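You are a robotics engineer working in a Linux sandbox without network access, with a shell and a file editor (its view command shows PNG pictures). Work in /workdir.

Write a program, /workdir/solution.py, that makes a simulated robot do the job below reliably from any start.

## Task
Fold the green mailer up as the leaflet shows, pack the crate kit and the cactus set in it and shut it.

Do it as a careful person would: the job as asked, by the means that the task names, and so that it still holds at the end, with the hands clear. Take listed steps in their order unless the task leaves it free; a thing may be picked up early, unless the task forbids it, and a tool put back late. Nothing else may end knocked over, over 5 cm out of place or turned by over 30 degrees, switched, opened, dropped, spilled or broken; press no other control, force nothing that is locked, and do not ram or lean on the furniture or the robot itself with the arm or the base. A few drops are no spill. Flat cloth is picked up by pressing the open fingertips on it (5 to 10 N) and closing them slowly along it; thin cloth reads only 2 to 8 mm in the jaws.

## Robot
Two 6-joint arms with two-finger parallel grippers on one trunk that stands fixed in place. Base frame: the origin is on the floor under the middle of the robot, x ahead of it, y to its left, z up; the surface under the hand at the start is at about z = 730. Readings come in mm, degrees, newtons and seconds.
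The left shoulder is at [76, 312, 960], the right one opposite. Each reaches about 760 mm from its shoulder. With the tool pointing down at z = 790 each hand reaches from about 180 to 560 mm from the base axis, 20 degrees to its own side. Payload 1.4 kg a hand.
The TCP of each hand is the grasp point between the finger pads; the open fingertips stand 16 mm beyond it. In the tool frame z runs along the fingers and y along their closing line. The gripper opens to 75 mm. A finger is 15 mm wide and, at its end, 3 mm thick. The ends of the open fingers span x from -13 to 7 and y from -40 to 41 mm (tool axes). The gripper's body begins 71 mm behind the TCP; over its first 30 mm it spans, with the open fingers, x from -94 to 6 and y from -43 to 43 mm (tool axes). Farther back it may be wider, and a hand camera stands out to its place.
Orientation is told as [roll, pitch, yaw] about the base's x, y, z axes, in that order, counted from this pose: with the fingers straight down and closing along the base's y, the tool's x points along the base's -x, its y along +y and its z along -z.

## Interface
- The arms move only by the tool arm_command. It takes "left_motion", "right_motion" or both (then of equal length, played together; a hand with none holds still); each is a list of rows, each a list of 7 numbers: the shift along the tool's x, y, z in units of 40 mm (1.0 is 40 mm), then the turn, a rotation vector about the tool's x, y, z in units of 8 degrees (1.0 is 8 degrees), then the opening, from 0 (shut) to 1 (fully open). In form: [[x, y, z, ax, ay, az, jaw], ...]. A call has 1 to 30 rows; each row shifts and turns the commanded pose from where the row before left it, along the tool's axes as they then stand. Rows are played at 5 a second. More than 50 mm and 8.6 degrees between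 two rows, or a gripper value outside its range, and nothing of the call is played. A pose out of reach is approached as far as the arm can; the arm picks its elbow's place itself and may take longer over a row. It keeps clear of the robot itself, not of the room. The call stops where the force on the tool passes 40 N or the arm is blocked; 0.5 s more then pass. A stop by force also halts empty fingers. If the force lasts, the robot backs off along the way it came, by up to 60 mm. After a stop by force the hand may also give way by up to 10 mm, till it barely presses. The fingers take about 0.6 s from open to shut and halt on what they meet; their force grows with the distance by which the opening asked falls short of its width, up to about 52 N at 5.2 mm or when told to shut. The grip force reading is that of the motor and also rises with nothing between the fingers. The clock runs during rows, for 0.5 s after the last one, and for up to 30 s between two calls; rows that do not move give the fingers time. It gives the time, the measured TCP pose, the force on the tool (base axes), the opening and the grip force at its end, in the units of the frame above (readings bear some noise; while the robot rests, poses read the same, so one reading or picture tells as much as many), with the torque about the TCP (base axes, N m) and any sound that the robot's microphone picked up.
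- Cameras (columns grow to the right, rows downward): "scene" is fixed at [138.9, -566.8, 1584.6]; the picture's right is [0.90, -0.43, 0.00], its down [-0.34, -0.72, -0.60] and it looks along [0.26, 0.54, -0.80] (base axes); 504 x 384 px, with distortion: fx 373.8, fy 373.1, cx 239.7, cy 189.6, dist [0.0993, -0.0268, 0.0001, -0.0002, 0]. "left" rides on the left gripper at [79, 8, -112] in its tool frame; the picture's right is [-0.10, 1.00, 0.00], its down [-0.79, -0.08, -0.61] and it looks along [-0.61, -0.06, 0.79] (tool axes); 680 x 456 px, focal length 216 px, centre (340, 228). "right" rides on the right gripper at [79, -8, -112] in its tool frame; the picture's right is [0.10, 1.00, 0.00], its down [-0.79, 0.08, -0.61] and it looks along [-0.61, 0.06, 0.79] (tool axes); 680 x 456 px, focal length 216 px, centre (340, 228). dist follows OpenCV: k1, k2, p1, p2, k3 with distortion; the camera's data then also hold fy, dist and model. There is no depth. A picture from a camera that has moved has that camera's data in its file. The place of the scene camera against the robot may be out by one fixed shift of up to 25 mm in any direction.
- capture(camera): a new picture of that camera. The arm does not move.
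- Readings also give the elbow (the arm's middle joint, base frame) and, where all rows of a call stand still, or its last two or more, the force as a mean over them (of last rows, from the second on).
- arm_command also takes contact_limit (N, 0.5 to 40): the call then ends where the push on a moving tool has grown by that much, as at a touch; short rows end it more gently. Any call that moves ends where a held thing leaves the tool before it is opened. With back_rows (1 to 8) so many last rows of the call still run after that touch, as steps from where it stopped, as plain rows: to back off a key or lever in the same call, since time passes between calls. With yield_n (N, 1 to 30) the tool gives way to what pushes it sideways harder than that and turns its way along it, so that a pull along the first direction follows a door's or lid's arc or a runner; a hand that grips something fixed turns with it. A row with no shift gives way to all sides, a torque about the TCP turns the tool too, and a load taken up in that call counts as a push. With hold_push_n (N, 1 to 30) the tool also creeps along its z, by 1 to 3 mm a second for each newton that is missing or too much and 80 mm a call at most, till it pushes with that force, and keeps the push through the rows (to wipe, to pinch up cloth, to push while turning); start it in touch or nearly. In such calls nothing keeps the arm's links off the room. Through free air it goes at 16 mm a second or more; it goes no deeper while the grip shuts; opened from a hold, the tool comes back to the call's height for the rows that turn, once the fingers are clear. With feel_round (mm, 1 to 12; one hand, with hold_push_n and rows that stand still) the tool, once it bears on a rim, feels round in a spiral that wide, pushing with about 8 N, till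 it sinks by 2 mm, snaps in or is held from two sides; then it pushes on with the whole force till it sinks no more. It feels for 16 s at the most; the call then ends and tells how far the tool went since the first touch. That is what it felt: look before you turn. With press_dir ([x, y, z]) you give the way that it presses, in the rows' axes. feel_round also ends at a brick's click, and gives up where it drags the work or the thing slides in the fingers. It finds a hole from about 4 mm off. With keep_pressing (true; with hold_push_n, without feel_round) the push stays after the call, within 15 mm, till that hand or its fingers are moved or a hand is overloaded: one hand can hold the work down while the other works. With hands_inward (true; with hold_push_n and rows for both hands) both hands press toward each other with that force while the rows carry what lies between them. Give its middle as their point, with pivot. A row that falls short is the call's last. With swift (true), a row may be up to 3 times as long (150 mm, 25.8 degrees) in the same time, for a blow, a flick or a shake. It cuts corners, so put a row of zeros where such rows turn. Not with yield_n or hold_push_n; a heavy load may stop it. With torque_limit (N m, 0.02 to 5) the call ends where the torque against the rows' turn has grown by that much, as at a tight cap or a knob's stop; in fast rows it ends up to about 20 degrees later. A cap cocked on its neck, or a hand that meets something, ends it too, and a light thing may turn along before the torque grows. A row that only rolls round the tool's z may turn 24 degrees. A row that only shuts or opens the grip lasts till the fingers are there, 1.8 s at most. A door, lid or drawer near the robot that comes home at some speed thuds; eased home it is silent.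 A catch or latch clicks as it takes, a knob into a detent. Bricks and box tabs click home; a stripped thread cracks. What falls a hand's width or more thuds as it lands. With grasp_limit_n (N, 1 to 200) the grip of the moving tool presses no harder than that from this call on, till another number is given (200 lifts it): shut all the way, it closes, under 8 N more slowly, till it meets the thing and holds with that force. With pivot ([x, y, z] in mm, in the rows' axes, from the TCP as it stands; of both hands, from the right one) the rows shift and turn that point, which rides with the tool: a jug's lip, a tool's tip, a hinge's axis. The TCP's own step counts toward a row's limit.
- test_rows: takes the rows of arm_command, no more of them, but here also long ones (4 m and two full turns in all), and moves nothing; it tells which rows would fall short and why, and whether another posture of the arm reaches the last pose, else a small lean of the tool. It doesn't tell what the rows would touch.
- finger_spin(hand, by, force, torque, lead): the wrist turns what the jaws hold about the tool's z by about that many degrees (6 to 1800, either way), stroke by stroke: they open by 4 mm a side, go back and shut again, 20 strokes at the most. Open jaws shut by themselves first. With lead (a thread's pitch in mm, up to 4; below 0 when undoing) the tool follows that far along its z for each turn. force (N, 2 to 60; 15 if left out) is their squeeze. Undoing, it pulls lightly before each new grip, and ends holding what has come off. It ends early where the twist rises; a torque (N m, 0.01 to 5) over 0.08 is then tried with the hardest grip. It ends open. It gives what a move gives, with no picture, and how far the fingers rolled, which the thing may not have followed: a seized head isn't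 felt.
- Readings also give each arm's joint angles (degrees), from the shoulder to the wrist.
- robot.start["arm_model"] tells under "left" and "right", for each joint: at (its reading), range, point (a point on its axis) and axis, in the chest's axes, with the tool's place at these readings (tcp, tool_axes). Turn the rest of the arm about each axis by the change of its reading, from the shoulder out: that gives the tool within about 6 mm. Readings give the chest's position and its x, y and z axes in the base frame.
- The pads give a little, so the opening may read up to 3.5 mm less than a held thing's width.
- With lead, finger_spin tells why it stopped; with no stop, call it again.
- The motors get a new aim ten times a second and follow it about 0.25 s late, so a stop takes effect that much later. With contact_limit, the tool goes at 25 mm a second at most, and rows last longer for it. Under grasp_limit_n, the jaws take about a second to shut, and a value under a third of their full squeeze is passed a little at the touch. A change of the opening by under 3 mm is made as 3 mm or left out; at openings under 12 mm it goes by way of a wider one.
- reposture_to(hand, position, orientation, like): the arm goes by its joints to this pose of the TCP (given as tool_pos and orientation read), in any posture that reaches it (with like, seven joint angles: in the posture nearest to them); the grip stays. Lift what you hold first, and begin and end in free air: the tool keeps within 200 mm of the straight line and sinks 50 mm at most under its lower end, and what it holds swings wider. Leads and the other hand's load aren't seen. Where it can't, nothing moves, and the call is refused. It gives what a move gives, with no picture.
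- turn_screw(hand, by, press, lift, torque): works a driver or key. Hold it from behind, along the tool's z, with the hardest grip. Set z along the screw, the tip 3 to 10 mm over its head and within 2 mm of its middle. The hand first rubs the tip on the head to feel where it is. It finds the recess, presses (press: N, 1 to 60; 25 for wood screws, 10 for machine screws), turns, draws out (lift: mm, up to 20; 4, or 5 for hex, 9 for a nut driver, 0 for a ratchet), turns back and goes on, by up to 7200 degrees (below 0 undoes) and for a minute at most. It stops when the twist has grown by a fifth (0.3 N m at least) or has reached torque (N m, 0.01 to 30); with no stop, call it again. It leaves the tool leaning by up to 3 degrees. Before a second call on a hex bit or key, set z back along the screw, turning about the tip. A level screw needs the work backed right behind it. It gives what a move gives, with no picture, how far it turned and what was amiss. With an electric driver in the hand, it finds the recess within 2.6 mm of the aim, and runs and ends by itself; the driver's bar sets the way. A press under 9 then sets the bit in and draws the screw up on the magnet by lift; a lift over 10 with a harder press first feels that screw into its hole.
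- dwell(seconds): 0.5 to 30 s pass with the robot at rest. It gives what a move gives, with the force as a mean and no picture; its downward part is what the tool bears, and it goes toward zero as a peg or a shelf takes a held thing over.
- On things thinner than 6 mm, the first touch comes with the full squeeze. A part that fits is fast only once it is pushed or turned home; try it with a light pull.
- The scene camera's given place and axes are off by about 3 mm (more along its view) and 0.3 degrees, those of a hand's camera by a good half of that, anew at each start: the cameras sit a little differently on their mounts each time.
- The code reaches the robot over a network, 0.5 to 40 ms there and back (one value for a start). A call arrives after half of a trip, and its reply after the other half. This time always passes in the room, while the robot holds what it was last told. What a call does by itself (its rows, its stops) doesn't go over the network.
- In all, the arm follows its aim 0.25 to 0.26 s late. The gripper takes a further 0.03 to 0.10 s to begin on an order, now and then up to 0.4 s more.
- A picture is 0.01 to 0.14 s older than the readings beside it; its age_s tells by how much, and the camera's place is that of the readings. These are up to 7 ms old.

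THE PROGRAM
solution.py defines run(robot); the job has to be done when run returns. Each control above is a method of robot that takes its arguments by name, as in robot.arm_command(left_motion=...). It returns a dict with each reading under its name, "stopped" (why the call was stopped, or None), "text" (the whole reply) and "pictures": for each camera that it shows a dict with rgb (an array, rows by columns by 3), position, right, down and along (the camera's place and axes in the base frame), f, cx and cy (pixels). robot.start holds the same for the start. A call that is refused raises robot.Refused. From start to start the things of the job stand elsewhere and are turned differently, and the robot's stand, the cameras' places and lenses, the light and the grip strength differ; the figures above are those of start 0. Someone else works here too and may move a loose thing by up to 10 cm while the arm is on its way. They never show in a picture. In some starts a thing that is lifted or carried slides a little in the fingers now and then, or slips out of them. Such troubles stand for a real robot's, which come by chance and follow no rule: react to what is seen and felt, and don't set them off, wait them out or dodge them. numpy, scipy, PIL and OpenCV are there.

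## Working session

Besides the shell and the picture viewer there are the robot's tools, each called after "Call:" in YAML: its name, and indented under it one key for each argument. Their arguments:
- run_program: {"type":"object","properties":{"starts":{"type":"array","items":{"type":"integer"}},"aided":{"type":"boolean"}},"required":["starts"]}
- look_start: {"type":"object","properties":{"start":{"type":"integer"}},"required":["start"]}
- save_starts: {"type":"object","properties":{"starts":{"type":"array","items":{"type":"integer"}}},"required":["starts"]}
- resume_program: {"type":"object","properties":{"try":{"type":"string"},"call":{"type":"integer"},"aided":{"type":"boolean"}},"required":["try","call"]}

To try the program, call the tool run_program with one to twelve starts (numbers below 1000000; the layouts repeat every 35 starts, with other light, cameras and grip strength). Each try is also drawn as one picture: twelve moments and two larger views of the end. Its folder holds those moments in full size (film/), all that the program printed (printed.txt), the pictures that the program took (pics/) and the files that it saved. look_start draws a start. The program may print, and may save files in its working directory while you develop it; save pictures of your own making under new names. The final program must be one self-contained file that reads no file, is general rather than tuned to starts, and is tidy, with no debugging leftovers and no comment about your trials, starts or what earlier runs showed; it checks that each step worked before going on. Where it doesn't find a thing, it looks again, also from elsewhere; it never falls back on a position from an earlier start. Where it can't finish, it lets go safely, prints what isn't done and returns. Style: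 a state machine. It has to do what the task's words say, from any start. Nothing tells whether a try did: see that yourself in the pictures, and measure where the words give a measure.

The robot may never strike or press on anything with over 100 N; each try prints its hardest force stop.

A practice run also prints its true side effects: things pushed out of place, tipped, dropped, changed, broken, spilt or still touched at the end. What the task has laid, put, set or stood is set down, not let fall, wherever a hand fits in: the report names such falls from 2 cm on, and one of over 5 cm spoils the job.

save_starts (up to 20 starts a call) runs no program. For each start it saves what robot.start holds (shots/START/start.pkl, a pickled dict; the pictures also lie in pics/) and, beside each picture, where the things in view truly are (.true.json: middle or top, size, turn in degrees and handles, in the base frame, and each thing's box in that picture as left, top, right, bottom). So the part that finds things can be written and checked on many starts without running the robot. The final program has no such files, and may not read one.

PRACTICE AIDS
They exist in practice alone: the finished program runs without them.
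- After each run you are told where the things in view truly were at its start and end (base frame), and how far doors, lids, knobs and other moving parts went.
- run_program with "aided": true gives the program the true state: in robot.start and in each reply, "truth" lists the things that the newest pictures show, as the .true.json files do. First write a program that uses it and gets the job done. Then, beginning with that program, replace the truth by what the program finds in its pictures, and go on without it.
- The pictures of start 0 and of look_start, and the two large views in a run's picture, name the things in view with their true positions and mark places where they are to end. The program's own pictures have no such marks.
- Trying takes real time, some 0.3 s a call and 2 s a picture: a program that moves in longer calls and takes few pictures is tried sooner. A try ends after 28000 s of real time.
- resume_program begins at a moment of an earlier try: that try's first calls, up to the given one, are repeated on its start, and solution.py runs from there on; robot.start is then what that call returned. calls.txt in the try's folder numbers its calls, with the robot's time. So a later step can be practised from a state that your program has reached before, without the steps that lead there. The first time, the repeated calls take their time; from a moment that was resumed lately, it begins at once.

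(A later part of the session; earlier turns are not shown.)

```bash
cd /workdir && cat src/g_5.py src/g_6.py src/g_7.py src/dev.py src/x2.py
```

```text
    def spot(self, pack, hand, centre, span, level=TABLE_Z):
        """Tells whether the hand's camera shows the pack near a place."""
        view = self.rig.look(hand.side)
        found = pack.find(view, centre, span, level)
        note("pack", pack.name[:4], np.round(pack.scores[:2], 2).tolist(), pack.place, self.rig.robot.truth.get(pack.name, {}).get("centre"), self.rig.robot.truth.get(pack.name, {}).get("yaw"), views=[view], job=None)
        return found

    def seek(self, pack):
        """Searches the table from both sides for a pack; gives the hand on its side, or None."""
        for hand in self.pair(pack.side):
            s = hand.arm.sign
            for x, y, pitch, jaw, centre in SEARCHES:
                hand.go(*hand.rise(120), Way(vec(x, y * s, 900), from_rpy(0, pitch, 0), jaw=jaw, joints=True), free=True)
                if self.spot(pack, hand, vec(*centre) * (1, s), 240):
                    pack.side = "left" if pack.place[1] > self.box.place[1] else "right"
                    if pack.side != hand.side:
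                        hand.park()
                    return self.pair(pack.side)[0]
            hand.park()
        return None

    def grip_for(self, pack, hand, spot=None):
        """The tool axes with which the hand best takes the pack by two sides, or holds it over a spot; or None."""
        def room(R):
            u, v, w = self.box.local(pack.at(z=7) + BODY @ R.T).T
            from_walls = np.max([np.abs(u) - HALF_U, np.abs(v) - HALF_V, w - 60], 0)
            from_lid = np.maximum(np.abs(u) - WING_U - 50, np.abs(v - HALF_V) - 14)
            apart = np.minimum(from_walls, from_lid).min() if self.locked else 99
            reach = min(hand.arm.reach(pack.at(z=z), R) for z in (5, 90))
            return reach > 7 and apart > 10, min(apart, 25), reach

        tool = hand.flip[:, None] * lean(0, PACK_ROLL, 90) * vec(1, hand.flip[0], 1)
        if spot is not None:
            return turn(EZ, -90 + 30 * hand.arm.sign) @ tool
        for askew in ((0,), (-9, 9)):
            best = max((turn(EZ, pack.place[2] + yaw + off) @ tool
                        for yaw in range(0, 360, 180 if pack.half[0] > 30 else 90) for off in askew), key=room)
            if room(best)[0]:
                return best
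        return None

    def pull_near(self, pack, hand):
        """Has a close look at a far pack and drags it nearer under the fingertips; tells whether it was there."""
        arm, expected, press = hand.arm, pack.at(z=TALL), 7.0
        eye = expected + 55 * unit((arm.points[0] - expected) * (1, 1, 0)) + 80 * EZ
        R = arm.reaching(eye, -10)
        if R is None:
            raise Trouble("the %s lies out of reach" % pack.name)
        hand.go(*hand.rise(90), Way(eye, R, jaw=1, joints=True), free=True)
        if not self.spot(pack, hand, expected, 110):
            return False
        top = pack.at(z=TALL)
        if np.linalg.norm(top - expected) > 35:
            return True
        way = vec(495, arm.sign * np.clip(abs(top[1]), NEAREST_Y, 260), top[2]) - top
        # the fingertips slip on the pack, so they set out from beyond its middle
        spots = [top - beyond * unit(way) for beyond in (12, 4, -4)]
        first, R = next(((p, R) for p in spots for R in [arm.reaching(p, -10)] if R is not None), (None, None))
        if R is None:
            raise Trouble("the %s lies out of reach" % pack.name)
        first, way = first + heel(R) * EZ, way * min(1.1, 75 / np.linalg.norm(way))
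        hand.go(Way(first + 20 * EZ, R, jaw=0.3, speed=15), free=True)
        self.rig.settle(hand.side, within=1.5)
        hand.go(Way(first, speed=6), Way(push=(0, 0, -press), rows=3))
        rep("on top", hand)
        on_top = arm.pose()[0][2] > first[2] - 11
        if on_top:
            hand.go(Way(first + way, push=(*(0.2 * press * unit(way)[:2]), -press), speed=8), Way(rows=2))
        rep("pulled", hand)
        here = np.r_[arm.pose()[0][:2], first[2]]
        hand.go(Way(here, push=NO_PUSH, rows=3), Way(here + 70 * EZ, speed=15), free=True)
        pack.place[:2] += 0.87 * (here - first)[:2]
        return on_top

    def give_way(self, pack, hand):
        """Keeps the standing mailer so far to the side of a pack that the hand has room."""
        s = hand.arm.sign
        most = min(0.0, max(s * pack.place[1], NEAREST_Y) - ELBOW_ROOM)
        self.shift_to(self.home + EY * s * np.clip(s * self.box.place[1], NEAREST_Y - ELBOW_ROOM, most))

    def take(self, pack, hand):
        """Picks up a pack that has been seen on the table; gives the hand that holds it."""
        seen = True
        for _ in range(14):
            hand = hand if seen else self.seek(pack)
            if hand is None:
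                raise Trouble("the %s is not in sight" % pack.name)
            if len(self.locked) == 2:
                self.give_way(pack, hand)
            R, expected = self.grip_for(pack, hand), pack.at()
            if R is None:
                seen = self.pull_near(pack, hand)
                continue
            hand.go(*hand.rise(90), Way(pack.at(z=90), R, jaw=1, joints=True), Way(pack.at(z=55), speed=15), free=True)
            seen = self.spot(pack, hand, expected, 75)
            held = self.grip_for(pack, hand)
            if not seen or held is None or np.linalg.norm(pack.at() - expected) > 25 or held[:, 0] @ R[:, 0] < 0.85:
                continue
            width = 2 * pack.half[int(abs(held[:, 1] @ (pack.at(1) - pack.at())) < 0.7)]
            hand.go(Way(pack.at(z=28), held, speed=8), free=True)
            self.rig.settle(hand.side, within=1.5)
            hand.go(Way(pack.at(z=7), speed=6), Way(jaw=0, rows=7), grasp_limit_n=18)
            rep("gripped", hand)
            if abs(hand.arm.gap - width) < 5:
                self.set_down = hand, [Way(pack.at(z=45), held, joints=True), Way(pack.at(z=7), speed=8)]
                hand.go(Way(pack.at(z=45), speed=10), free=True, carrying=True)
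                return hand
            hand.go(Way(jaw=1, rows=3), *hand.rise(90))
            seen = False
        raise Trouble("the %s cannot be picked up" % pack.name)

    def in_way(self, pack):
        return pack.place[0] < 500 and abs(pack.place[1]) < 290

    def set_aside(self, pack):
        """Finds a pack and, if it lies where the mailer is worked on, sets it farther back."""
        hand = self.seek(pack)
        if hand is None:
            raise Trouble("the %s is not in sight" % pack.name)
        y = pack.place[1]
        others = [other.at() for other in self.packs if other is not pack and other.place is not None]
        spots = [vec(ahead, hand.arm.sign * aside, TABLE_Z) for ahead in (525, 545) for aside in np.linspace(max(abs(y) - 10, 175), 170, 4)]
        spots = [p for p in spots if not self.box.covers(p, 58) and all(np.linalg.norm(p - other) > 110 for other in others)]
        if self.in_way(pack) and spots:
            hand = self.take(pack, hand)
            hand.go(Way(spots[0] + 45 * EZ, self.grip_for(pack, hand, spots[0]), speed=15), free=True, carrying=True)
            self.rig.settle(hand.side, within=1.5)
            hand.go(Way(spots[0] + 6 * EZ, speed=6), Way(rows=2), Way(jaw=1, rows=4), Way(spots[0] + 70 * EZ, speed=12))
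            self.set_down, pack.place[:2] = None, spots[0][:2]
        hand.park()

    def clear_way(self):
        for pack in self.packs:
            self.set_aside(pack)

    def keep_clear(self):
        """Sets aside a pack that the last pictures show to have come in the way."""
        for pack, view in [(pack, view) for pack in self.packs for view in self.views if view.arm]:
            if pack.find(view, (400, 200 * view.arm.sign), 110) and self.in_way(pack) and pack.place[0] < 485:
                note("in the way", pack.name, pack.place)
                pack.side = view.arm.side
                self.set_aside(pack)

    def put_in(self, pack, hand, level):
        """Sets the pack that the hand holds down in the middle of the box."""
        R, width, aside = lean(11, PACK_ROLL, 90), hand.arm.gap, np.clip(hand.where()[0], 215, 250)
        hand.go(hand.to(vec(aside, -15, 55), R, joints=True), free=True, carrying=True)
        self.set_down = hand, [hand.to(vec(aside, -15, 85), speed=15), hand.to(vec(aside, -15, 12), speed=8)]
        hand.go(hand.to(vec(170, -25, 90), speed=20), free=True, carrying=True)
        if self.observe([*HANDS, "scene"], {"lid": (-15, 25)}) < LIKELY:
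            raise Trouble("the mailer is not in sight")
        if abs(hand.arm.gap - width) > 5:
            raise Trouble("the %s slipped from the fingers" % pack.name)
        hand.go(hand.to(vec(0, -5, 85), speed=15), free=True, carrying=True)
        self.set_down = None
        self.rig.settle(hand.side, within=1.5)
        rep("over", hand)
        hand.go(hand.to(vec(0, 0, level + 30), speed=8), hand.to(vec(0, 1, level + 15), speed=5), hand.to(rows=2))
        rep("down", hand)
        hand.go(hand.to(gap=width + 6, rows=4), hand.to(vec(12, -2, 70), speed=10))

    def stow(self, pack):
        """Puts a pack in the box, if it lies on the table, and makes sure that it is in there."""
        hand, level = self.seek(pack), CARD + TALL * len(self.packed)
        if hand:
            hand = self.take(pack, hand)
            self.put_in(pack, hand, level)
        viewer, R = hand or self.pair(pack.side)[0], lean(11, PACK_ROLL, 90)
        viewer.go(*viewer.travel(vec(30, -12, 100), R, OPEN, 70 if hand else 120), free=True)
        found = self.spot(pack, viewer, self.box.at(0, 0, 0), 45, TABLE_Z + level)
        viewer.park()
        if not found and (not hand or self.seek(pack)):
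            raise Trouble("the %s is not in the mailer" % pack.name)
        self.packed.append(pack)

    def clamp(self, hand, name, spot, R, thick, press):
        """Comes in along the fingers, shuts them on the card and presses the mailer on the table."""
        hand.go(*hand.travel(spot - 65 * R[:, 2], R, 40, 90), free=True)
        self.rig.settle(hand.side, within=2)
        hand.go(hand.to(spot, speed=10), hand.to(gap=0, rows=6), hand.to(push=(0, 0, -press), rows=3), grasp_limit_n=200)
        rep("clamp", hand)
        self.holder = hand
        self.check_grip(hand, name, *thick)

    def fold_on_lid(self, actor, name, u, v, R, away, pinches, seconds, backing, give):
        """Folds a flap of the standing lid: the front finger pushes it round, as hard as it takes, until the other
        finger is behind the lid; then the two pinch it on, to the angles and with the shares of that force in `pinches`,
        and hold it for some seconds. The hand that holds the mailer pushes back with the share `backing` of the force."""
        holder, panel = self.pair(actor.side)[1], PANELS[name]
        behind = actor.on("lid", 0, LID_V + 50)[0][1]

        def contact(angle, load=0.0, pull=0.0, shift=(0, 0, 0), **how):
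            spot, inward = actor.on(name, u, v, np.interp(angle, (0, 90, 130), (6, 3, 1)), {name: angle})
            outward = actor.on(name, u, v, 0, {name: angle - 90})[1]
            spot = spot - EY * give * np.interp(angle, (10, 35, 65, 105), (0, 1, 0.8, 0.1)) * (load > 0.9)
            gap = max(0.0, behind + np.interp(angle, (40, 100, 135), (0, 7, 0)) - spot[1])
            return actor.to(spot + shift, R, gap, load * inward + pull * outward, finger=-1, **how), spot, inward, outward

        def play(way):
            back = Way(push=vec(*(-backing * way.push[:2]), holder.arm.push[2]), rows=2)
            self.rig.move(**{actor.side: [way], holder.side: [back]})

        first = min(self.box.angle[name], 85)
        actor.go(*actor.rise(90), contact(first - 22, shift=away, joints=True)[0], contact(first - 22, speed=15)[0], free=True)
        self.rig.settle(actor.side, within=2)
        load, pull = 1.5, 0.0
        for angle in np.linspace(first + 8, 112, max(2, int((120 - first) / 14))):
            for _ in range(6):
                way, spot, inward, outward = contact(angle, load, pull, speed=6)
                play(way)
                lag = spot - actor.where(-1)
                load = np.clip(load + np.clip(0.25 * lag @ inward, -2, 2), 1, 14)
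                pull = np.clip(pull + 0.2 * lag @ outward, -0.5 * load, 0.5 * load)
                if lag @ inward < 4:
                    break
            self.box.angle[name] = angle
            rep("%.0f %.1fN %.1f" % (angle, load, pull), actor, holder, finger=-1)
            if lag @ inward > 10:
                break
        else:
            for angle, share in pinches:
                play(contact(angle, share * load, 2.0, speed=4)[0])
                rep("%.0f" % angle, actor, holder, finger=-1)
            self.rig.wait(seconds)
        self.box.angle[name] = 0.6 * angle
        for share, left in ((0.85, 0.2), (0.72, 0.2), (0.58, 0.05), (0.42, 0)):
            play(contact(share * angle, left * load, speed=6)[0])
        actor.go(contact(0.42 * angle, shift=away, speed=15)[0])

    def fold_tuck(self):
        actor, holder, box = self.right, self.left, self.box
        self.hover(holder, {"lid": (-15, 25), "tuck": (-15, 90)})
        self.clamp(holder, "lid", holder.on("lid", 56, LID_V + 34, -CARD / 2)[0],
                   turn(EX, box.angle["back"] + box.angle["lid"] - 90) @ lean(0, 66, 90), (0.8, 6), 5)
        self.fold_on_lid(actor, "tuck", -8, TUCK_V + 38, lean(6, 35, 90), vec(120, 0, 30), [(124, 0.7)], 3, 0.8, 0)
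        actor.park(150)
        holder.go(holder.to(gap=30, push=NO_PUSH, rows=4), holder.back(65))
        holder.park()

    def fold_wing(self, side):
        actor, holder = self.pair(side)
        name = side + " wing"
        self.hover(holder, {"lid": (-15, 25)})
        self.clamp(holder, "side wall", vec(79.5, -20, 47), lean(38), (5, 14), 7)
        self.hover(actor, {name: (-15, 120)})
        actor.go(actor.to(vec(190, 20, 110), lean(0, 66, 90), joints=True))
        self.fold_on_lid(actor, name, WING_U + 31, LID_V + 40, lean(0, 68, 90), vec(70, 0, 15),
                         [(128, 0.7), (143, 0.35), (156, 0.2)], 15, 0.3, 12)
        actor.park()
        holder.go(holder.to(gap=36, push=NO_PUSH, rows=4), holder.back(65))
        holder.park()

    def shut_lid(self):
        """Bears on the tuck till the lid leans, bends the tuck between two fingers, puts it in behind the front wall
        and presses the lid home."""
        hand = self.right

        def straddle(lid, tuck, shift=(0, 0, 0), **how):
            angles = {"lid": lid, "tuck": tuck}
            front = hand.on("tuck", 0, TUCK_V + 38, np.interp(lid + tuck, (110, 160), (3, 0.5)), angles)[0]
            back, inward = hand.on("lid", 0, TUCK_V - 36, np.interp(tuck, (95, 120), (7, 0)), angles)
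            span = back - front
            pitch = max(np.degrees(np.arctan2(span[2], span[1])), np.interp(lid, (0, 25), (6, 2)))
            gap = span @ inward / (vec(0, cos(pitch), sin(pitch)) @ inward)
            return hand.to(front + shift, turn(EX, pitch) @ lean(0, 32, 90), min(OPEN, gap), finger=-1, **how)

        def pressing(lid, gap, press, **how):
            spot = hand.on("lid", 0, TUCK_V - 34, 2, {"lid": lid})[0]
            return hand.to(spot, turn(EX, 12) @ lean(0, 32, 90), gap, (0, 0, -press), 1, **how)

        self.hover(hand, {"tuck": (25, 90), "lid": (-15, 60)})
        first, tuck = self.box.angle["lid"], self.box.angle["tuck"]
        hand.go(*hand.rise(150), straddle(first, tuck, (110, 0, 25), joints=True), straddle(first, tuck, (0, 0, 14), speed=15), free=True)
        self.rig.settle(hand.side, within=2)
        hand.go(straddle(first + 2, tuck + 4, speed=5), *[straddle(max(lid, first + 5), t, push=(0, 0, -press), speed=5)
                                                          for lid, t, press in ((10, 82, 2.5), (15, 100, 3.5), (19, 113, 3.5), (26, 120, 4))])
        rep("bent", hand, finger=-1)
        for lid in (36, 46, 55, 64):
            hand.follow([straddle(max(lid, first + 5), 121, push=(0, -0.5, np.interp(lid, (36, 55), (-4, -2.5))), speed=6)], 5, 2)
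            rep("%.0f" % lid, hand, finger=-1)
        hand.go(pressing(68, 46, 4, speed=8), pressing(70, 66, 4, rows=2))
        rep("opened", hand, finger=1)
        hand.follow([pressing(lid, 66, 4, speed=4) for lid in (80, 92)], 4, 2)
        hand.go(pressing(92, 66, 8, rows=4))
        rep("home", hand, finger=1)
        self.rig.wait(25)
        self.box.angle.update({"lid": 90, "tuck": 90, "left wing": 90, "right wing": 90})
        hand.go(hand.to(gap=OPEN, push=NO_PUSH, rows=2), *hand.rise(170), hand.to(vec(150, -10, 170)))
        hand.park()

    def shift_to(self, goal):
        """Takes the mailer by its front wall and slides it to a place, unless it stands there."""
        def room(hand):
            ways = [self.wall_grip(Hand(self.rig, hand.side, Mailer(place)), 15) for place in (self.box.place, goal)]
            return min(hand.arm.reach(way.tip, way.R) for way in ways)

        off = self.box.place - goal
        if abs(off[0] - 2) < 17 and abs(off[1]) < 18 and abs(wrap(off[2])) < 7:
            return
        self.left.park()
        self.right.park()
        hand = max((self.left, self.right), key=room)
        self.take_wall(hand, 15)
        self.box.place = goal.copy()
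        hand.go(self.wall_grip(hand, 15, 0, (0, 0, 1), speed=8), free=True)
        self.rig.settle(hand.side, within=1.5)
        self.let_go(hand)
        self.survey({})

    def survey(self, ranges):
        """With the hands away: finds the mailer and the creases named in `ranges`, from elsewhere if need be."""
        if self.observe(["left", "right", "scene"], ranges) < LIKELY:
            self.look_around()
            if self.observe(["left", "right", "scene"], ranges) < LIKELY:
                raise Trouble("the mailer is not in sight")

    def stand_clear(self):
        """Sets down and lets go of whatever is held, and takes both hands away, the one that holds the mailer last."""
        def attempt(hand, move):
            try:
                move()
            except self.mishaps:
                self.rig.halt(hand.side)

        for side in HANDS:
            self.rig.halt(side)
        (carrier, ways), self.set_down = self.set_down or (None, ()), None
        if carrier and carrier.arm.gap > 0.8:
            attempt(carrier, lambda: carrier.go(*ways))
        for hand in sorted((self.left, self.right), key=lambda hand: hand is self.holder):
            if not hand.parked():
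                attempt(hand, lambda: hand.go(Way(jaw=min(1.0, (hand.arm.gap + 32) / OPEN), rows=5)))
                for _ in range(3):
                    attempt(hand, lambda: hand.go(hand.back(28)))
                attempt(hand, lambda: hand.go(*hand.rise(130)))
                attempt(hand, lambda: hand.park(0))

    def states(self):
        def folded(name, least):
            return lambda: self.box.angle[name] > least

        walls, lid = {"back": (60, 95), "front": (60, 92)}, {"lid": (-15, 25)}
        states = [State("find the blank", self.find), State("clear the way", self.clear_way),
                  State("slide the blank into place", lambda: self.bring(self.flat_place), {}),
                  State("fold the front wall", self.fold_front, {"front": (0, 105)}, folded("front", 72), 7),
                  State("fold the back wall", self.fold_back, {"back": (-5, 105), "front": (50, 95), "lid": (-10, 30)}, folded("back", 70))]
        for side, end in (("right", "back"), ("left", "back"), ("left", "front"), ("right", "front")):
            name = "%s %s ear" % (side, end)
            states.append(State("fold the " + name, partial(self.fold_ear, side, end), {**walls, name: (-70, 115)}, folded(name, 76)))
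        for side in ("right", "left"):
            outer = {side + " outer": (0, 95), **walls}
            states.append(State("raise the %s side" % side, partial(self.raise_side, side), outer, folded(side + " outer", 22)))
            states.append(State("roll the %s side" % side, partial(self.roll_side, side),
                                {**outer, side + " top": (0, 95), side + " inner": (0, 100)}, lambda side=side: side in self.locked))
        for pack in self.packs:
            states.append(State("pack the " + pack.name, partial(self.stow, pack), {}, lambda pack=pack: pack in self.packed, 5, False))
        states.append(State("fold the tuck", self.fold_tuck, {"tuck": (-15, 90), **lid}, folded("tuck", 40)))
        for side in ("right", "left"):
            name = side + " wing"
            states.append(State("fold the " + name, partial(self.fold_wing, side), {name: (-15, 120), **lid}, folded(name, 84)))
        return states + [State("shut the lid", self.shut_lid, {"lid": (0, 94), "tuck": (20, 98)}, folded("lid", 82))]

    def pass_through(self, state):
        """Acts, looks, and acts again until the state's work is seen to be done; gives what went wrong, or None."""
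        trouble, lost = None, False
        for attempt in range(state.tries):
            try:
                if lost:
                    self.survey(state.ranges)
                    if state.worked and state.worked():
                        return None
                if state.at_home and self.box.angle["back"] > 70 and self.box.angle["lid"] < 30:
                    self.shift_to(self.home)
                if state.ranges is not None and len(self.locked) < 2:
                    self.keep_clear()
                state.action()
                if state.worked is None:
                    return None
                self.survey({k: span for k, span in state.ranges.items() if k.split()[0] not in self.locked or "wing" in k})
                if state.worked():
                    return None
                trouble, lost = "the card does not stay folded", False
            except self.mishaps as mishap:
                trouble, lost = str(mishap), state.ranges is not None
                mishap_note(mishap)
                self.stand_clear()
            save("r%d" % self.rig.robot.n, self, "RETRY " + trouble)
        return trouble

    def work(self, first=0, last=99):
        states = self.states()
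        for number, state in list(enumerate(states))[first:last]:
            save("s%d" % number, self, state.name)
            trouble = self.pass_through(state)
            if trouble:
                print("Not done: %s (%s)." % ("; ".join(s.name for s in states[number:]), trouble))
                log("GAVE UP")
                return
        save("end", self, "END")
        print("The mailer is packed and shut.")


# ======================= dev helpers
import pickle, time, os, json
np.set_printoptions(precision=1,suppress=True,linewidth=200)
LOGF=None;DRY=False;JOB=None
def log(*a):
    global LOGF
    if DRY: return
    if LOGF is None: LOGF=open('log.txt','a')
    print(*[f'{x:.2f}' if isinstance(x,float) else x for x in a],file=LOGF,flush=True)
SHORT={'front wall':('F','front'),'back wall':('B','back'),'lid':('lid','lid'),'tuck flap':('tuck','tuck')}
for s_,c_ in(('left','L'),('right','R')):
    SHORT.update({s_+' '+a:(c_+b,s_+' '+c) for a,b,c in(('front ear','fe','front ear'),('back ear','be','back ear'),('outer wall','o','outer'),('wall top','t','top'),('inner wall','i','inner'),('lid wing','w','wing'))})
class Spy:
    def __init__(s,robot,n=0):
        s.robot=robot;s.n=n;s.start=robot.start;s.Refused=robot.Refused;s.truth={};s.told={};s.last='';s.fresh={};s.t=0;s.take(robot.start)
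    def take(s,r):
        s.t=r.get('t',s.t)
        if r.get('truth'):
            s.fresh={t['name']:t for t in r['truth']};s.truth.update(s.fresh)
    def __getattr__(s,k):
        f=getattr(s.robot,k)
        def g(**kw):
            old=s.fresh;r=f(**kw);s.n+=1;s.take(r)
            if k=='capture' and s.last=='capture': s.fresh={**old,**s.fresh}
            s.last=k
            if k=='arm_command':
                ex=[l[:150] for l in r['text'].split('\n') if not l.startswith(('left_','right_','chest','t:')) and 'joints allow' not in l and 'stops so far' not in l]
                if ex: log('   #',s.n,ex)
            return r
        return g
    def now(s): return {v[1]:s.truth['green mailer '+k]['now'] for k,v in SHORT.items() if 'green mailer '+k in s.truth}
    def angles(s):
        o=' '.join(f"{v[0]}={s.fresh['green mailer '+k]['now']:.0f}" for k,v in SHORT.items() if 'green mailer '+k in s.fresh and abs(s.fresh['green mailer '+k]['now']-s.told.get(k,0))>1.5)
        s.told.update({k:s.fresh['green mailer '+k]['now'] for k,v in SHORT.items() if v[0]+'=' in o})
        m=s.fresh.get('green mailer')
        return o+(f" |{m['centre'][0]:.0f},{m['centre'][1]:.0f},{m['yaw']:.0f}"+(f" tilt {m['tilt']}" if m['tilt'] else '') if m else '')
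def reg():
    import sys,types
    m=types.ModuleType('sol');m.__dict__.update(globals());sys.modules['sol']=m
    for v in list(globals().values()):
        if isinstance(v,type) and v.__module__==__name__: v.__module__='sol'
def save(name,job,tag=''):
    if DRY: return
    reg();r=job.rig.robot;job.rig.robot=None;m=job.mishaps;job.mishaps=None;v=job.views;job.views=[]
    pickle.dump((job,r.n),open(f'ck_{name}.pkl','wb'));job.rig.robot=r;job.mishaps=m;job.views=v
    if r.t>1650: raise SystemError('too long')
    log('CK',name,tag,'call',r.n,'t',int(r.t),time.strftime('%H:%M'),'cpu',int(time.process_time()))
def load(path,robot):
    global JOB
    reg();JOB,n=pickle.load(open('/workdir/runs/'+path,'rb'))
    JOB.rig.robot=Spy(robot,n);JOB.mishaps=(Trouble,robot.Refused);return JOB
def new(robot):
    global JOB
    JOB=Job(Spy(robot));return JOB
def note(*a,views=None,job=None,quiet=False,ranges=()):
    if DRY: return
    spy=JOB.rig.robot;t=spy.now()
    if views:
        b=JOB.box;reg()
        pickle.dump(([{k:x for k,x in v.__dict__.items() if k not in('green','mix','arm','shade')} for v in views],b.place,b.angle,t),open(f'ob_{spy.n:03d}.pkl','wb'))
    if quiet: return
    if job:
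        b=job.box;fr=[v for k,v in SHORT.items() if 'green mailer '+k in spy.fresh]
        log(spy.n,*a,b.place,' '.join(f'{v[0]}~{b.angle[v[1]]:.0f}' for v in SHORT.values() if v[1] in ranges or v in fr and abs(b.angle[v[1]]-t[v[1]])>4),'::',spy.angles())
    else: log(spy.n,*a)
def rep(tag,*hs,finger=0):
    if DRY: return
    f=lambda x:'('+','.join(f'{v:.0f}' for v in x)+')'
    log(JOB.rig.robot.n,tag,*[f"{h.side[0]}:{f(h.where(finger))} e{f(h.flip*(h.box.R.T@(h.arm.pose()[0]-h.arm.aim()[0])))} F{f(h.flip*(h.box.R.T@h.arm.force))} g{h.arm.gap:.0f}" for h in hs],'::',JOB.rig.robot.angles())
def mishap_note(e):
    import traceback
    if DRY: raise e
    log('MISHAP',str(e)[:150],[x.name for x in traceback.extract_tb(e.__traceback__)[1:] if x.name not in('go','move','send','plan')][-3:])
def cheat(job):
    if not DRY: job.box.angle.update(job.rig.robot.now())
def guard(f):
    def run(robot):
        try: f(robot)
        except Exception as e:
            if DRY: raise
            import traceback;log('EXC',repr(e)[:200],[f'{x.name}:{x.line[:50]}' for x in traceback.extract_tb(e.__traceback__)[1:] if x.name not in('go','move','send')][-3:])
    return run
def drift(job,tag=''):
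    rig=job.rig;Q={s:[] for s in HANDS};A=rig.arm
    for sg in (1,-1):
        rig.send({s:[A[s].row_to(A[s].q_aim+sg*d) for d in (1.2,2.5,2.5,1.2,0,0)] for s in HANDS})
        for s in HANDS: Q[s].append(A[s].q.copy());A[s].way[:]=-sg
    f=lambda x:' '.join(f'{v:.2f}' for v in x)
    log('drift',tag,*[f"{s[0]}: {f(np.mean(Q[s],0)-A[s].q_aim)} half {f((Q[s][0]-Q[s][1])/2)}" for s in HANDS])
def auto(robot,*paths):
    """loads the checkpoint that fits the resumed moment"""
    reg();best=[]
    for p in paths:
        j,n=pickle.load(open('/workdir/runs/'+p,'rb'));r=j.rig.reply;s=robot.start
        best.append((sum(np.abs(np.array(r[k+'_joint angles'])-s[k+'_joint angles']).sum() for k in HANDS)*10+abs(r['t']-s['t'])*.2,p))
    p=min(best)[1];log('LOAD',p,min(best)[0]);return load(p,robot)
def packtest(j):
    for pack in j.packs:
        try:
            hand=j.take(pack,j.seek(pack));rep('taken',hand)
        except j.mishaps as e: mishap_note(e)
        j.stand_clear()
@guard
def run(robot):
    j=new(robot)
    for number,state in enumerate(j.states()):
        save("s%d"%number,j,state.name)
        if j.pass_through(state):
            log("GAVE UP",state.name)
            if number in (1,13,14): continue
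            if 0<number<13 and robot is not None and j.rig.robot.t<1100: packtest(j)
            return
    save("end",j,"END")
```

```bash
cd /workdir && sed -n 1,120p src/c_model.py
```

```text
# ---------------------------------------------------------------- the mailer
# Box axes: u along the long side, v toward the lid, w up; the origin lies under the middle of the base.
CARD = 3.0
HALF_U, HALF_V = 83.2, 48.6  # the base's creases
EAR_U, WING_U = 80.0, 72.0
TOP_U, INNER_U, END_U = 141.3, 148.1, 204.5
FRONT_V, LID_V, TUCK_V, TIP_V = 106.0, 106.7, 200.3, 252.4
SIGN = {"left": -1, "right": 1}
SURE, LIKELY = 0.68, 0.5  # shares of the outline that fit a picture
OTHER = {"left": "right", "right": "left"}


def mirrored(half, flip):
    return half + [(u * flip[0], v * flip[1]) for u, v in half[::-1]]


def cut_pattern():
    """Each panel's parent, the way it lies from its crease, the crease's distance, and its outline."""
    tuck = [(67.5, TUCK_V), (67.5, 232.4), (64.8, 242.4), (57.5, 249.7), (47.5, TIP_V)]
    ear = [(EAR_U, 51.5), (120.5, 51.5), (124.8, 55.5), (124.8, 88), (99.5, 103), (EAR_U, 104)]
    wing = [(WING_U, 108.7), (82, 111), (92, 116.4), (100, 122.7), (109.5, 133), (121.2, 149), (121.2, 176.7),
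            (WING_U, 194)]
    panels = {
        "base": (None, (0, 0), 0, mirrored([(HALF_U, -HALF_V), (HALF_U, HALF_V)], (-1, 1))),
        "front": ("base", (0, -1), HALF_V, mirrored([(EAR_U, -HALF_V), (EAR_U, -FRONT_V)], (-1, 1))),
        "back": ("base", (0, 1), HALF_V, mirrored([(EAR_U, HALF_V), (EAR_U, LID_V)], (-1, 1))),
        "lid": ("back", (0, 1), LID_V, mirrored([(WING_U, LID_V), (WING_U, TUCK_V)], (-1, 1))),
        "tuck": ("lid", (0, 1), TUCK_V, mirrored(tuck, (-1, 1))),
    }
    for side, s in SIGN.items():
        for name, parent, crease, outline in (
                ("front ear", "front", EAR_U, [(u, -v) for u, v in ear]),
                ("back ear", "back", EAR_U, ear),
                ("wing", "lid", WING_U, wing),
                ("outer", "base", HALF_U, mirrored([(HALF_U, 49.8), (TOP_U, 49.8)], (1, -1))),
                ("top", side + " outer", TOP_U, mirrored([(TOP_U, 45.9), (INNER_U, 45.5)], (1, -1))),
                ("inner", side + " top", INNER_U, mirrored([(INNER_U, 45.5), (END_U, 42.6)], (1, -1)))):
            panels[side + " " + name] = (parent, (s, 0), crease, [(s * u, v) for u, v in outline])
    return panels


class Panel:
    """One flat piece of the blank, in the axes of the unfolded blank."""

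    def __init__(self, name, parent, way, crease, outline):
        self.name, self.parent = name, parent
        self.way = vec(*way, 0)
        self.hinge, self.axis = self.way * crease + EZ * CARD / 2, np.cross(self.way, EZ)
        self.corners = np.array(outline, float)
        self.sides = np.roll(self.corners, -1, 0) - self.corners
        self.normals = np.array([unit([d[1], -d[0]]) for d in self.sides])
        self.normals *= np.sign(self.normals[0] @ (self.corners[0] - self.corners.mean(0)))
        self.offsets = (self.normals * self.corners).sum(1)

    def holds(self, uv):
        return (uv @ self.normals.T < self.offsets).all(-1)

    def rim(self, panels):
        """Points along the outline, their outward normals, and whether the card is cut there."""
        rows = []
        for a, d, n in zip(self.corners, self.sides, self.normals):
            count = max(1, int(np.linalg.norm(d) / 4))
            rows += [[*(a + d * (k + 0.5) / count), 0, *n, 0] for k in range(count)]
        points, normals = np.array(rows)[:, :3], np.array(rows)[:, 3:]
        cut = ~np.any([p.holds((points + 0.8 * normals)[:, :2]) for p in panels], axis=0)
        plain = ~cut | (np.abs(points[:, :2]).min(1) > 12)  # all but the thumb notch and the tabs
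        return points[plain], normals[plain], cut[plain]


PANELS = {name: Panel(name, *data) for name, data in cut_pattern().items()}
RIMS = {name: panel.rim(PANELS.values()) for name, panel in PANELS.items()}


def lineage(name):
    return [name] + lineage(PANELS[name].parent) if PANELS[name].parent else []


class Mailer:
    """Where the mailer lies and how far each crease is folded."""

    def __init__(self, place, angles=None):
        self.place = np.array(place, float)
        self.angle = dict(angles or {name: 0.0 for name in PANELS})

    @property
    def R(self):
        return turn(EZ, self.place[2])

    def at(self, *uvw):
        return vec(*self.place[:2], TABLE_Z) + self.R @ vec(*uvw)

    def toward(self, *uvw):
        return self.R @ vec(*uvw)

    def local(self, point):
        return (point - self.at(0, 0, 0)) @ self.R

    def covers(self, point, margin):
        """Whether a panel that still lies flat comes within `margin` of a point."""
        ring = [self.local(point + margin * vec(cos(t), sin(t), 0))[:2] for t in range(0, 360, 20)]
        return any(panel.holds(np.array(ring)).any() for name, panel in PANELS.items()
                   if all(self.angle[k] < 45 for k in lineage(name)))

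    def frames(self):
        out = {"base": (self.R, self.at(0, 0, 0))}
        for name, panel in PANELS.items():
            if panel.parent:
                R, p = out[panel.parent]
                fold = turn(panel.axis, self.angle[name])
                out[name] = R @ fold, p + R @ (panel.hinge - fold @ panel.hinge)
        return out

    def depth(self, frames, origin, rays, levels):
        """How far along each ray the first panel is met."""
        nearest = np.full(len(rays), np.inf)
        for name, (R, p) in frames.items():
            o, d = (origin - p) @ R, rays @ R
            for w in levels:
```

```bash
cd /workdir && for s in 195 198; do echo "== $s"; awk '/CK s13/,0' runs/083_start$s/log.txt | grep -v -E '^[0-9]+ [0-9]+ [0-9.]+N' | cut -c1-190 | head -90; done
```

```text
== 195
CK s13 pack the crate kit call 326 t 723 01:58 cpu 46
328 pack crat [0.83, 0.75] [655.5 205.7  29.4] [644.0, 243.0, 738.0] 33.00
333 took r:(16,-45,31) e(-1,2,-0) F(1,-1,1) g2 ::  |405,26,-87
342 seen lrs 0.89 [402.7 -21.2 -89.4]  ::  |402,3,-86
344 pack crat [0.82, 0.7] [651.8 207.1  29.6] [644.0, 243.0, 738.0] 33.00
348 on top l:(225,259,17) e(-1,-5,-4) F(-0,-5,8) g22 ::  |402,3,-86
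349 pulled l:(229,194,17) e(1,5,-3) F(-0,4,6) g22 ::  |402,3,-86
352 pack crat [0.81, 0.73] [607.4 206.8  30. ] [590.0, 243.0, 738.0] 33.00
357 gripped l:(228,205,5) e(2,-3,-2) F(-0,-1,2) g51 ::  |402,3,-86
363 seen lrs 0.89 [401.9 -19.5 -89.1] lid~3 ::  |402,3,-86
366 over l:(-0,-5,85) e(-0,-0,-0) F(-0,-1,1) g50 ::  |402,3,-86
367 down l:(-3,3,24) e(-3,3,6) F(-0,-0,2) g50 ::  |401,3,-86
370 pack crat [0.65, 0.45] [406.8 -26.1 274.3] [405.0, -5.0, 741.0] -82.00
375 seen lrs 0.87 [398.  -16.7 -90. ]  ::  |396,7,-87
CK s14 pack the cactus set call 375 t 799 02:00 cpu 49
377 pack cact [0.81, 0.61] [ 540.2 -173.5  340. ] [551.0, -137.0, 738.0] -16.00
382 took l:(16,-49,29) e(0,-1,-1) F(-0,1,-1) g2 :: lid=-1 |398,7,-86 tilt 1
390 seen lrs 0.86 [401.7  56.9 -89.8]  ::  |394,79,-87
392 pack cact [0.81, 0.37] [ 540.4 -172.2  341. ] [551.0, -137.0, 738.0] -16.00
394 gripped r:(229,135,4) e(-1,-3,-3) F(1,-2,1) g45 ::  |394,79,-87
400 seen lrs 0.87 [400.5  55.5 -90.4] lid~2 ::  |394,79,-87
402 over r:(-3,-7,87) e(0,1,-0) F(2,-2,0) g45 ::  |394,79,-87
403 down r:(1,-1,34) e(2,-3,-3) F(1,-1,1) g45 ::  |394,79,-87
406 pack cact [0.85, 0.61] [404.6  58.6  85.4] [399.0, 77.0, 758.0] 89.00
411 seen lrs 0.88 [401.9  53.8 -88.7]  ::  |394,76,-85
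CK s15 fold the tuck call 411 t 859 02:02 cpu 52
413 took l:(17,-50,28) e(1,-1,-1) F(-1,0,1) g2 :: Rw=3 |396,76,-85
423 seen lrs 0.90 [400.2  -2.4 -90. ]  ::  |397,21,-87
425 seen l 0.84 [399.8  -0.3 -90.3] lid~2 tuck~-3 ::  |397,21,-87
427 clamp l:(57,50,90) e(0,-1,-4) F(1,-2,6) g2 ::  |400,21,-86
439 124 r:(-8,13,133) e(2,-2,-0) F(-0,-2,4) g36 l:(56,49,90) e(-1,-0,-4) F(1,-1,5) g2 :: tuck=123 |399,21,-88 tilt 1
453 seen lrs 0.89 [402.6  -2.2 -90.5] lid~5 tuck~66 Rt~84 ::  |400,20,-88
CK s16 fold the right wing call 453 t 931 02:05 cpu 55
455 seen l 0.84 [401.5  -1.2 -91.2] lid~6 tuck~66 Rt~84 :: tuck=71 |400,20,-88
458 clamp l:(80,-22,44) e(2,-1,-3) F(1,-2,7) g9 :: lid=-1 |400,19,-87
460 seen r 0.78 [401.3  -4.1 -90.6] lid~6 Rt~84 Rw~-0 ::  |400,19,-88
472 128 r:(56,19,97) e(1,-2,-1) F(2,0,0) g29 l:(78,-21,44) e(0,-2,-3) F(2,-2,8) g9 :: Rw=125 |400,18,-88 tilt 1
473 143 r:(49,24,96) e(0,-0,-1) F(2,-1,0) g22 l:(78,-21,44) e(1,-1,-3) F(0,-1,8) g9 :: Rw=144 |400,18,-88
474 156 r:(46,32,97) e(1,-1,-2) F(3,-2,0) g15 l:(78,-21,44) e(0,-2,-3) F(1,-1,7) g9 :: Rw=158 |400,18,-88
488 seen lrs 0.88 [404.5  -3.8 -90.6] lid~4 Rt~84 Rw~98 :: Rw=94 |400,18,-88
CK s17 fold the left wing call 488 t 999 02:07 cpu 57
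490 seen r 0.86 [399.5  -5.9 -90.7] lid~4 tuck~66 Rt~84 ::  |400,18,-88
493 clamp r:(78,-22,46) e(-1,-3,-3) F(0,-2,7) g9 ::  |400,17,-87
495 seen l 0.85 [402.2  -3.6 -90.9] lid~4 tuck~66 Lw~3 Rt~84 Ri~96 :: Rt=80 |400,17,-87
507 128 l:(55,17,97) e(0,-5,-2) F(2,-2,1) g30 r:(77,-24,46) e(-0,-2,-3) F(1,-3,8) g9 :: Lw=122 |399,16,-87
508 143 l:(48,25,98) e(-1,-3,-1) F(2,-1,2) g22 r:(77,-24,46) e(-0,-2,-2) F(0,-1,8) g9 :: Lw=143 |400,16,-87
509 156 l:(44,34,99) e(-1,-2,-0) F(1,-3,-1) g13 r:(77,-24,46) e(-0,-2,-2) F(-0,-0,8) g9 :: lid=0 Lw=160 |400,16,-87
523 seen lrs 0.91 [398.7  -9.1 -90.9] lid~3 Lw~88 Rt~84 Ri~96 :: Lw=91 |398,14,-88
CK s18 shut the lid call 523 t 1067 02:10 cpu 59
525 seen r 0.87 [396.6  -9.7 -90.9] lid~3 tuck~54 Rt~84 Ri~96 ::  |398,14,-88
527 bent r:(0,-6,117) e(1,5,1) F(-0,1,5) g39 :: lid=10 tuck=129 |392,14,-88
529 36 r:(-0,-15,105) e(-0,5,2) F(-1,3,4) g39 :: lid=20 tuck=133 |392,14,-88
531 46 r:(-1,-24,93) e(-1,2,3) F(0,0,4) g39 :: lid=31 |392,14,-88
532 55 r:(-1,-30,80) e(-1,1,2) F(-1,1,5) g39 :: lid=43 |392,14,-88
534 64 r:(-1,-36,61) e(-1,-4,-4) F(1,0,4) g39 :: lid=64 tuck=130 |392,14,-88
535 opened r:(2,-4,80) e(1,0,-3) F(-2,3,3) g66 :: tuck=106 |387,12,-89
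538 home r:(3,-12,59) e(3,-3,-3) F(-1,1,9) g66 :: lid=92 tuck=88 |386,11,-89
545 seen lrs 0.82 [389.3  -9.8 -91.7] lid~87 tuck~80 Rt~84 Ri~96 Rw~90 ::  |388,11,-89
CK end END call 545 t 1130 02:12 cpu 61
== 198
CK s13 pack the crate kit call 329 t 730 01:59 cpu 48
331 pack crat [0.8, 0.72] [603.4  92.3 179.3] [618.0, 98.0, 738.0] -177.00
337 took r:(17,-49,29) e(1,-1,-0) F(2,-1,1) g2 ::  |415,8,-87 tilt 1
346 seen lrs 0.93 [400.9 -64.4 -89.5]  ::  |407,-61,-89
348 pack crat [0.82, 0.71] [612.8  92.4 181.9] [618.0, 98.0, 738.0] -177.00
353 on top l:(148,219,16) e(1,-4,-5) F(2,-4,7) g22 ::  |407,-61,-89
354 pulled l:(186,159,16) e(-0,0,-3) F(-2,2,6) g22 ::  |407,-61,-89
357 pack crat [0.82, 0.69] [566.  124.1 183.4] [571.0, 131.0, 738.0] -175.00
362 gripped l:(187,165,3) e(0,-3,-5) F(1,-3,0) g51 ::  |407,-61,-89
368 seen lrs 0.90 [401.8 -61.4 -90. ] lid~6 ::  |407,-61,-89
370 over l:(0,-4,84) e(1,1,-1) F(2,-1,-1) g51 ::  |407,-61,-89
371 down l:(-4,2,22) e(-1,1,2) F(0,-0,1) g51 ::  |406,-61,-89
374 pack crat [0.72, 0.43] [404.  -58.5  93.5] [410.0, -55.0, 741.0] 95.00
379 seen lrs 0.94 [400.9 -50.4 -92.5]  ::  |406,-46,-92
CK s14 pack the cactus set call 379 t 807 02:01 cpu 51
381 pack cact [0.85, 0.5] [ 569.  -328.6  347.1] [581.0, -321.0, 738.0] -12.00
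388 took r:(18,-51,29) e(2,-3,-1) F(1,-0,0) g2 ::  |402,-46,-91 tilt 1
396 seen lrs 0.92 [400.1   1.4 -89.9]  ::  |403,6,-89
398 pack cact [0.83, 0.4] [ 567.2 -328.5  347.4] [581.0, -321.0, 738.0] -12.00
403 gripped r:(330,166,5) e(-1,-1,-2) F(-0,-1,1) g45 ::  |403,6,-89
409 seen lrs 0.93 [397.7  -3.3 -90.1] lid~7 ::  |403,6,-89
411 over r:(-1,-4,86) e(-1,0,1) F(2,-2,-0) g45 ::  |403,6,-89
412 down r:(-1,-0,33) e(0,-0,-1) F(0,-1,2) g45 ::  |403,6,-89
415 pack cact [0.88, 0.45] [399.    1.8  86.1] [402.0, 7.0, 758.0] 87.00
420 seen lrs 0.93 [400.1   0.4 -89.7]  ::  |403,6,-89
CK s15 fold the tuck call 420 t 869 02:03 cpu 54
422 seen l 0.87 [396.2   1.4 -90. ] lid~8 tuck~-3 ::  |403,6,-89
424 clamp l:(58,48,91) e(1,-1,-4) F(1,-1,6) g2 :: lid=7 |407,6,-88 tilt 1
439 124 r:(-6,10,130) e(2,1,0) F(1,-2,4) g40 l:(57,49,91) e(-0,0,-4) F(1,-1,6) g2 ::  |409,4,-89
453 seen lrs 0.91 [406.3  -1.6 -89.5] lid~11 tuck~26 ::  |409,4,-89
CK r453 RETRY the card does not stay folded call 453 t 923 02:05 cpu 56
455 seen l 0.84 [402.3  -1.1 -89.8] lid~11 tuck~26 ::  |409,4,-89
457 clamp l:(57,47,93) e(-0,-0,-2) F(0,-1,8) g2 :: lid=9 |416,4,-88
466 124 r:(-7,5,132) e(0,0,5) F(1,-1,5) g41 l:(58,46,93) e(0,0,-2) F(2,-1,7) g2 :: tuck=113 |416,4,-89
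480 seen lrs 0.91 [411.4  -1.8 -88.5] lid~12 tuck~59 :: tuck=64 |414,4,-88
CK s16 fold the right wing call 480 t 971 02:07 cpu 59
482 seen l 0.84 [406.3  -1.1 -89. ] lid~14 tuck~59 :: lid=7 |414,4,-88
485 clamp l:(78,-17,52) e(-3,2,4) F(1,-3,8) g9 :: lid=5 tuck=72 |435,-2,-88
487 seen r 0.75 [433.1  -4.  -89. ] lid~14 tuck~59 Rw~-15 ::  |435,-2,-88
492 -7 1.0N 0.5 r:(100,45,95) e(0,-6,-6) F(-0,3,-0) g0 l:(76,-43,52) e(-3,3,5) F(-0,-1,11) g9 :: Rw=7 |435,-2,-88
502 128 r:(57,18,91) e(2,3,-2) F(2,1,-2) g27 l:(76,-43,52) e(-3,3,4) F(3,-3,10) g8 :: Rw=127 |435,-2,-88 tilt 1
503 143 r:(53,26,90) e(4,5,-3) F(3,0,1) g18 l:(76,-43,52) e(-3,3,4) F(1,-1,9) g8 :: Rw=145 |435,-2,-88 tilt 1
504 156 r:(49,32,92) e(5,5,-3) F(2,-3,-0) g13 l:(77,-43,52) e(-3,3,4) F(1,-2,9) g8 :: lid=3 tuck=70 Rw=159 |435,-2,-88 tilt 1
518 seen lrs 0.89 [423.9  -6.1 -85.8] lid~9 Rw~96 :: lid=5 tuck=61 Rw=95 |429,-1,-85
CK s17 fold the left wing call 518 t 1047 02:10 cpu 61
523 took r:(16,-48,31) e(-2,1,2) F(0,1,-2) g0 :: lid=7 tuck=64 Rt=79 Ri=100 |434,80,-90
MISHAP the fingers missed the front wall ['shift_to', 'take_wall', 'check_grip']
CK r532 RETRY the fingers missed the front wall call 532 t 1069 02:11 cpu 61
535 seen lrs 0.90 [429.4  75.5 -90.9] lid~12 tuck~59 Lw~0 ::  |434,80,-90
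   # 539 ['stopped in row 1 (left hand): the force on the tool passed its limit at 45 N (the readings are from after the stop); the commanded pose is now the mea']
MISHAP a move was cut short: stopped in row 1 (left hand): the force on the tool passed its limit at 45 N (the readings are from after the stop); the command ['shift_to', 'take_wall', 'settl
CK r548 RETRY a move was cut short: stopped in row 1 (left hand): the force on the tool passed its limit at 45 N (the readings are from after the stop); the commanded pose is now the measure
551 seen lrs 0.88 [456.9  11.6 -89.7] lid~9 Lt~84 Li~96 Lw~-2 Rt~84 Ri~96 :: tuck=61 Lt=89 Li=90 |460,14,-89
554 took l:(18,-48,29) e(-1,0,1) F(0,-1,1) g0 :: tuck=64 Lt=86 Li=93 |478,-62,-85
MISHAP the fingers missed the front wall ['shift_to', 'take_wall', 'check_grip']
CK r563 RETRY the fingers missed the front wall call 563 t 1110 02:12 cpu 66
566 seen lrs 0.92 [472.7 -68.7 -85.8] lid~10 tuck~59 Lw~2 Rt~84 Ri~96 ::  |479,-63,-85
569 took r:(16,-48,28) e(-0,1,-1) F(-0,-2,1) g2 ::  |479,-61,-85 tilt 2
579 seen lrs 0.85 [408.6   0.1 -84.8] Rt~84 Ri~96 :: tuck=61 |412,3,-84
581 seen r 0.81 [407.7   0.1 -85. ] lid~7 Rt~84 Ri~96 :: lid=4 |412,3,-84
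583 clamp r:(78,-23,44) e(-1,-2,-3) F(1,-3,9) g9 :: Ri=102 |412,5,-84
585 seen l 0.87 [406.5  -0.7 -85. ] Lw~2 Rt~84 Ri~96 ::  |412,5,-84
598 128 l:(51,14,100) e(-4,-5,3) F(2,-1,1) g29 r:(73,-21,44) e(-1,-2,-3) F(-1,-2,9) g9 :: Lw=135 |411,6,-83
599 143 l:(48,22,100) e(-1,-4,3) F(3,-2,1) g20 r:(72,-21,44) e(-2,-2,-3) F(2,-2,6) g9 :: Lw=150 |412,6,-83
600 156 l:(45,28,100) e(0,-4,2) F(2,-1,1) g15 r:(72,-21,44) e(-2,-2,-3) F(1,-2,8) g9 :: Lw=160 |412,6,-83
614 seen lrs 0.90 [405.8  -1.9 -85.4] lid~8 tuck~59 Lw~95 Rt~84 Ri~96 :: tuck=55 Lw=96 Rt=77 |410,3,-84
CK s18 shut the lid call 614 t 1201 02:15 cpu 72
616 seen r 0.83 [405.7   0.9 -85.4] lid~7 tuck~53 Rt~84 Ri~96 ::  |410,3,-84
621 bent r:(1,-11,116) e(0,-1,1) F(-0,1,5) g38 :: lid=22 tuck=123 |410,3,-84
622 36 r:(-0,-18,106) e(1,2,2) F(-0,3,4) g38 :: lid=28 tuck=128 |409,3,-85
623 46 r:(-0,-26,93) e(-0,1,2) F(-0,0,5) g38 :: lid=39 |409,3,-85
624 55 r:(0,-30,80) e(0,0,2) F(-1,2,3) g38 :: lid=50 |409,3,-85
625 64 r:(-0,-34,63) e(-1,-2,-2) F(-0,0,4) g39 :: lid=64 |409,3,-85
626 opened r:(1,2,84) e(1,6,-2) F(-1,3,3) g66 :: tuck=106 |406,2,-85
630 home r:(2,-11,61) e(2,-1,-1) F(1,1,11) g66 :: lid=92 tuck=88 |401,1,-86
637 seen lrs 0.81 [397.8  -3.3 -86.6] lid~87 tuck~87 Lw~90 Rt~84 Ri~96 Rw~90 ::  |403,2,-86
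CK end END call 637 t 1264 02:16 cpu 74
```

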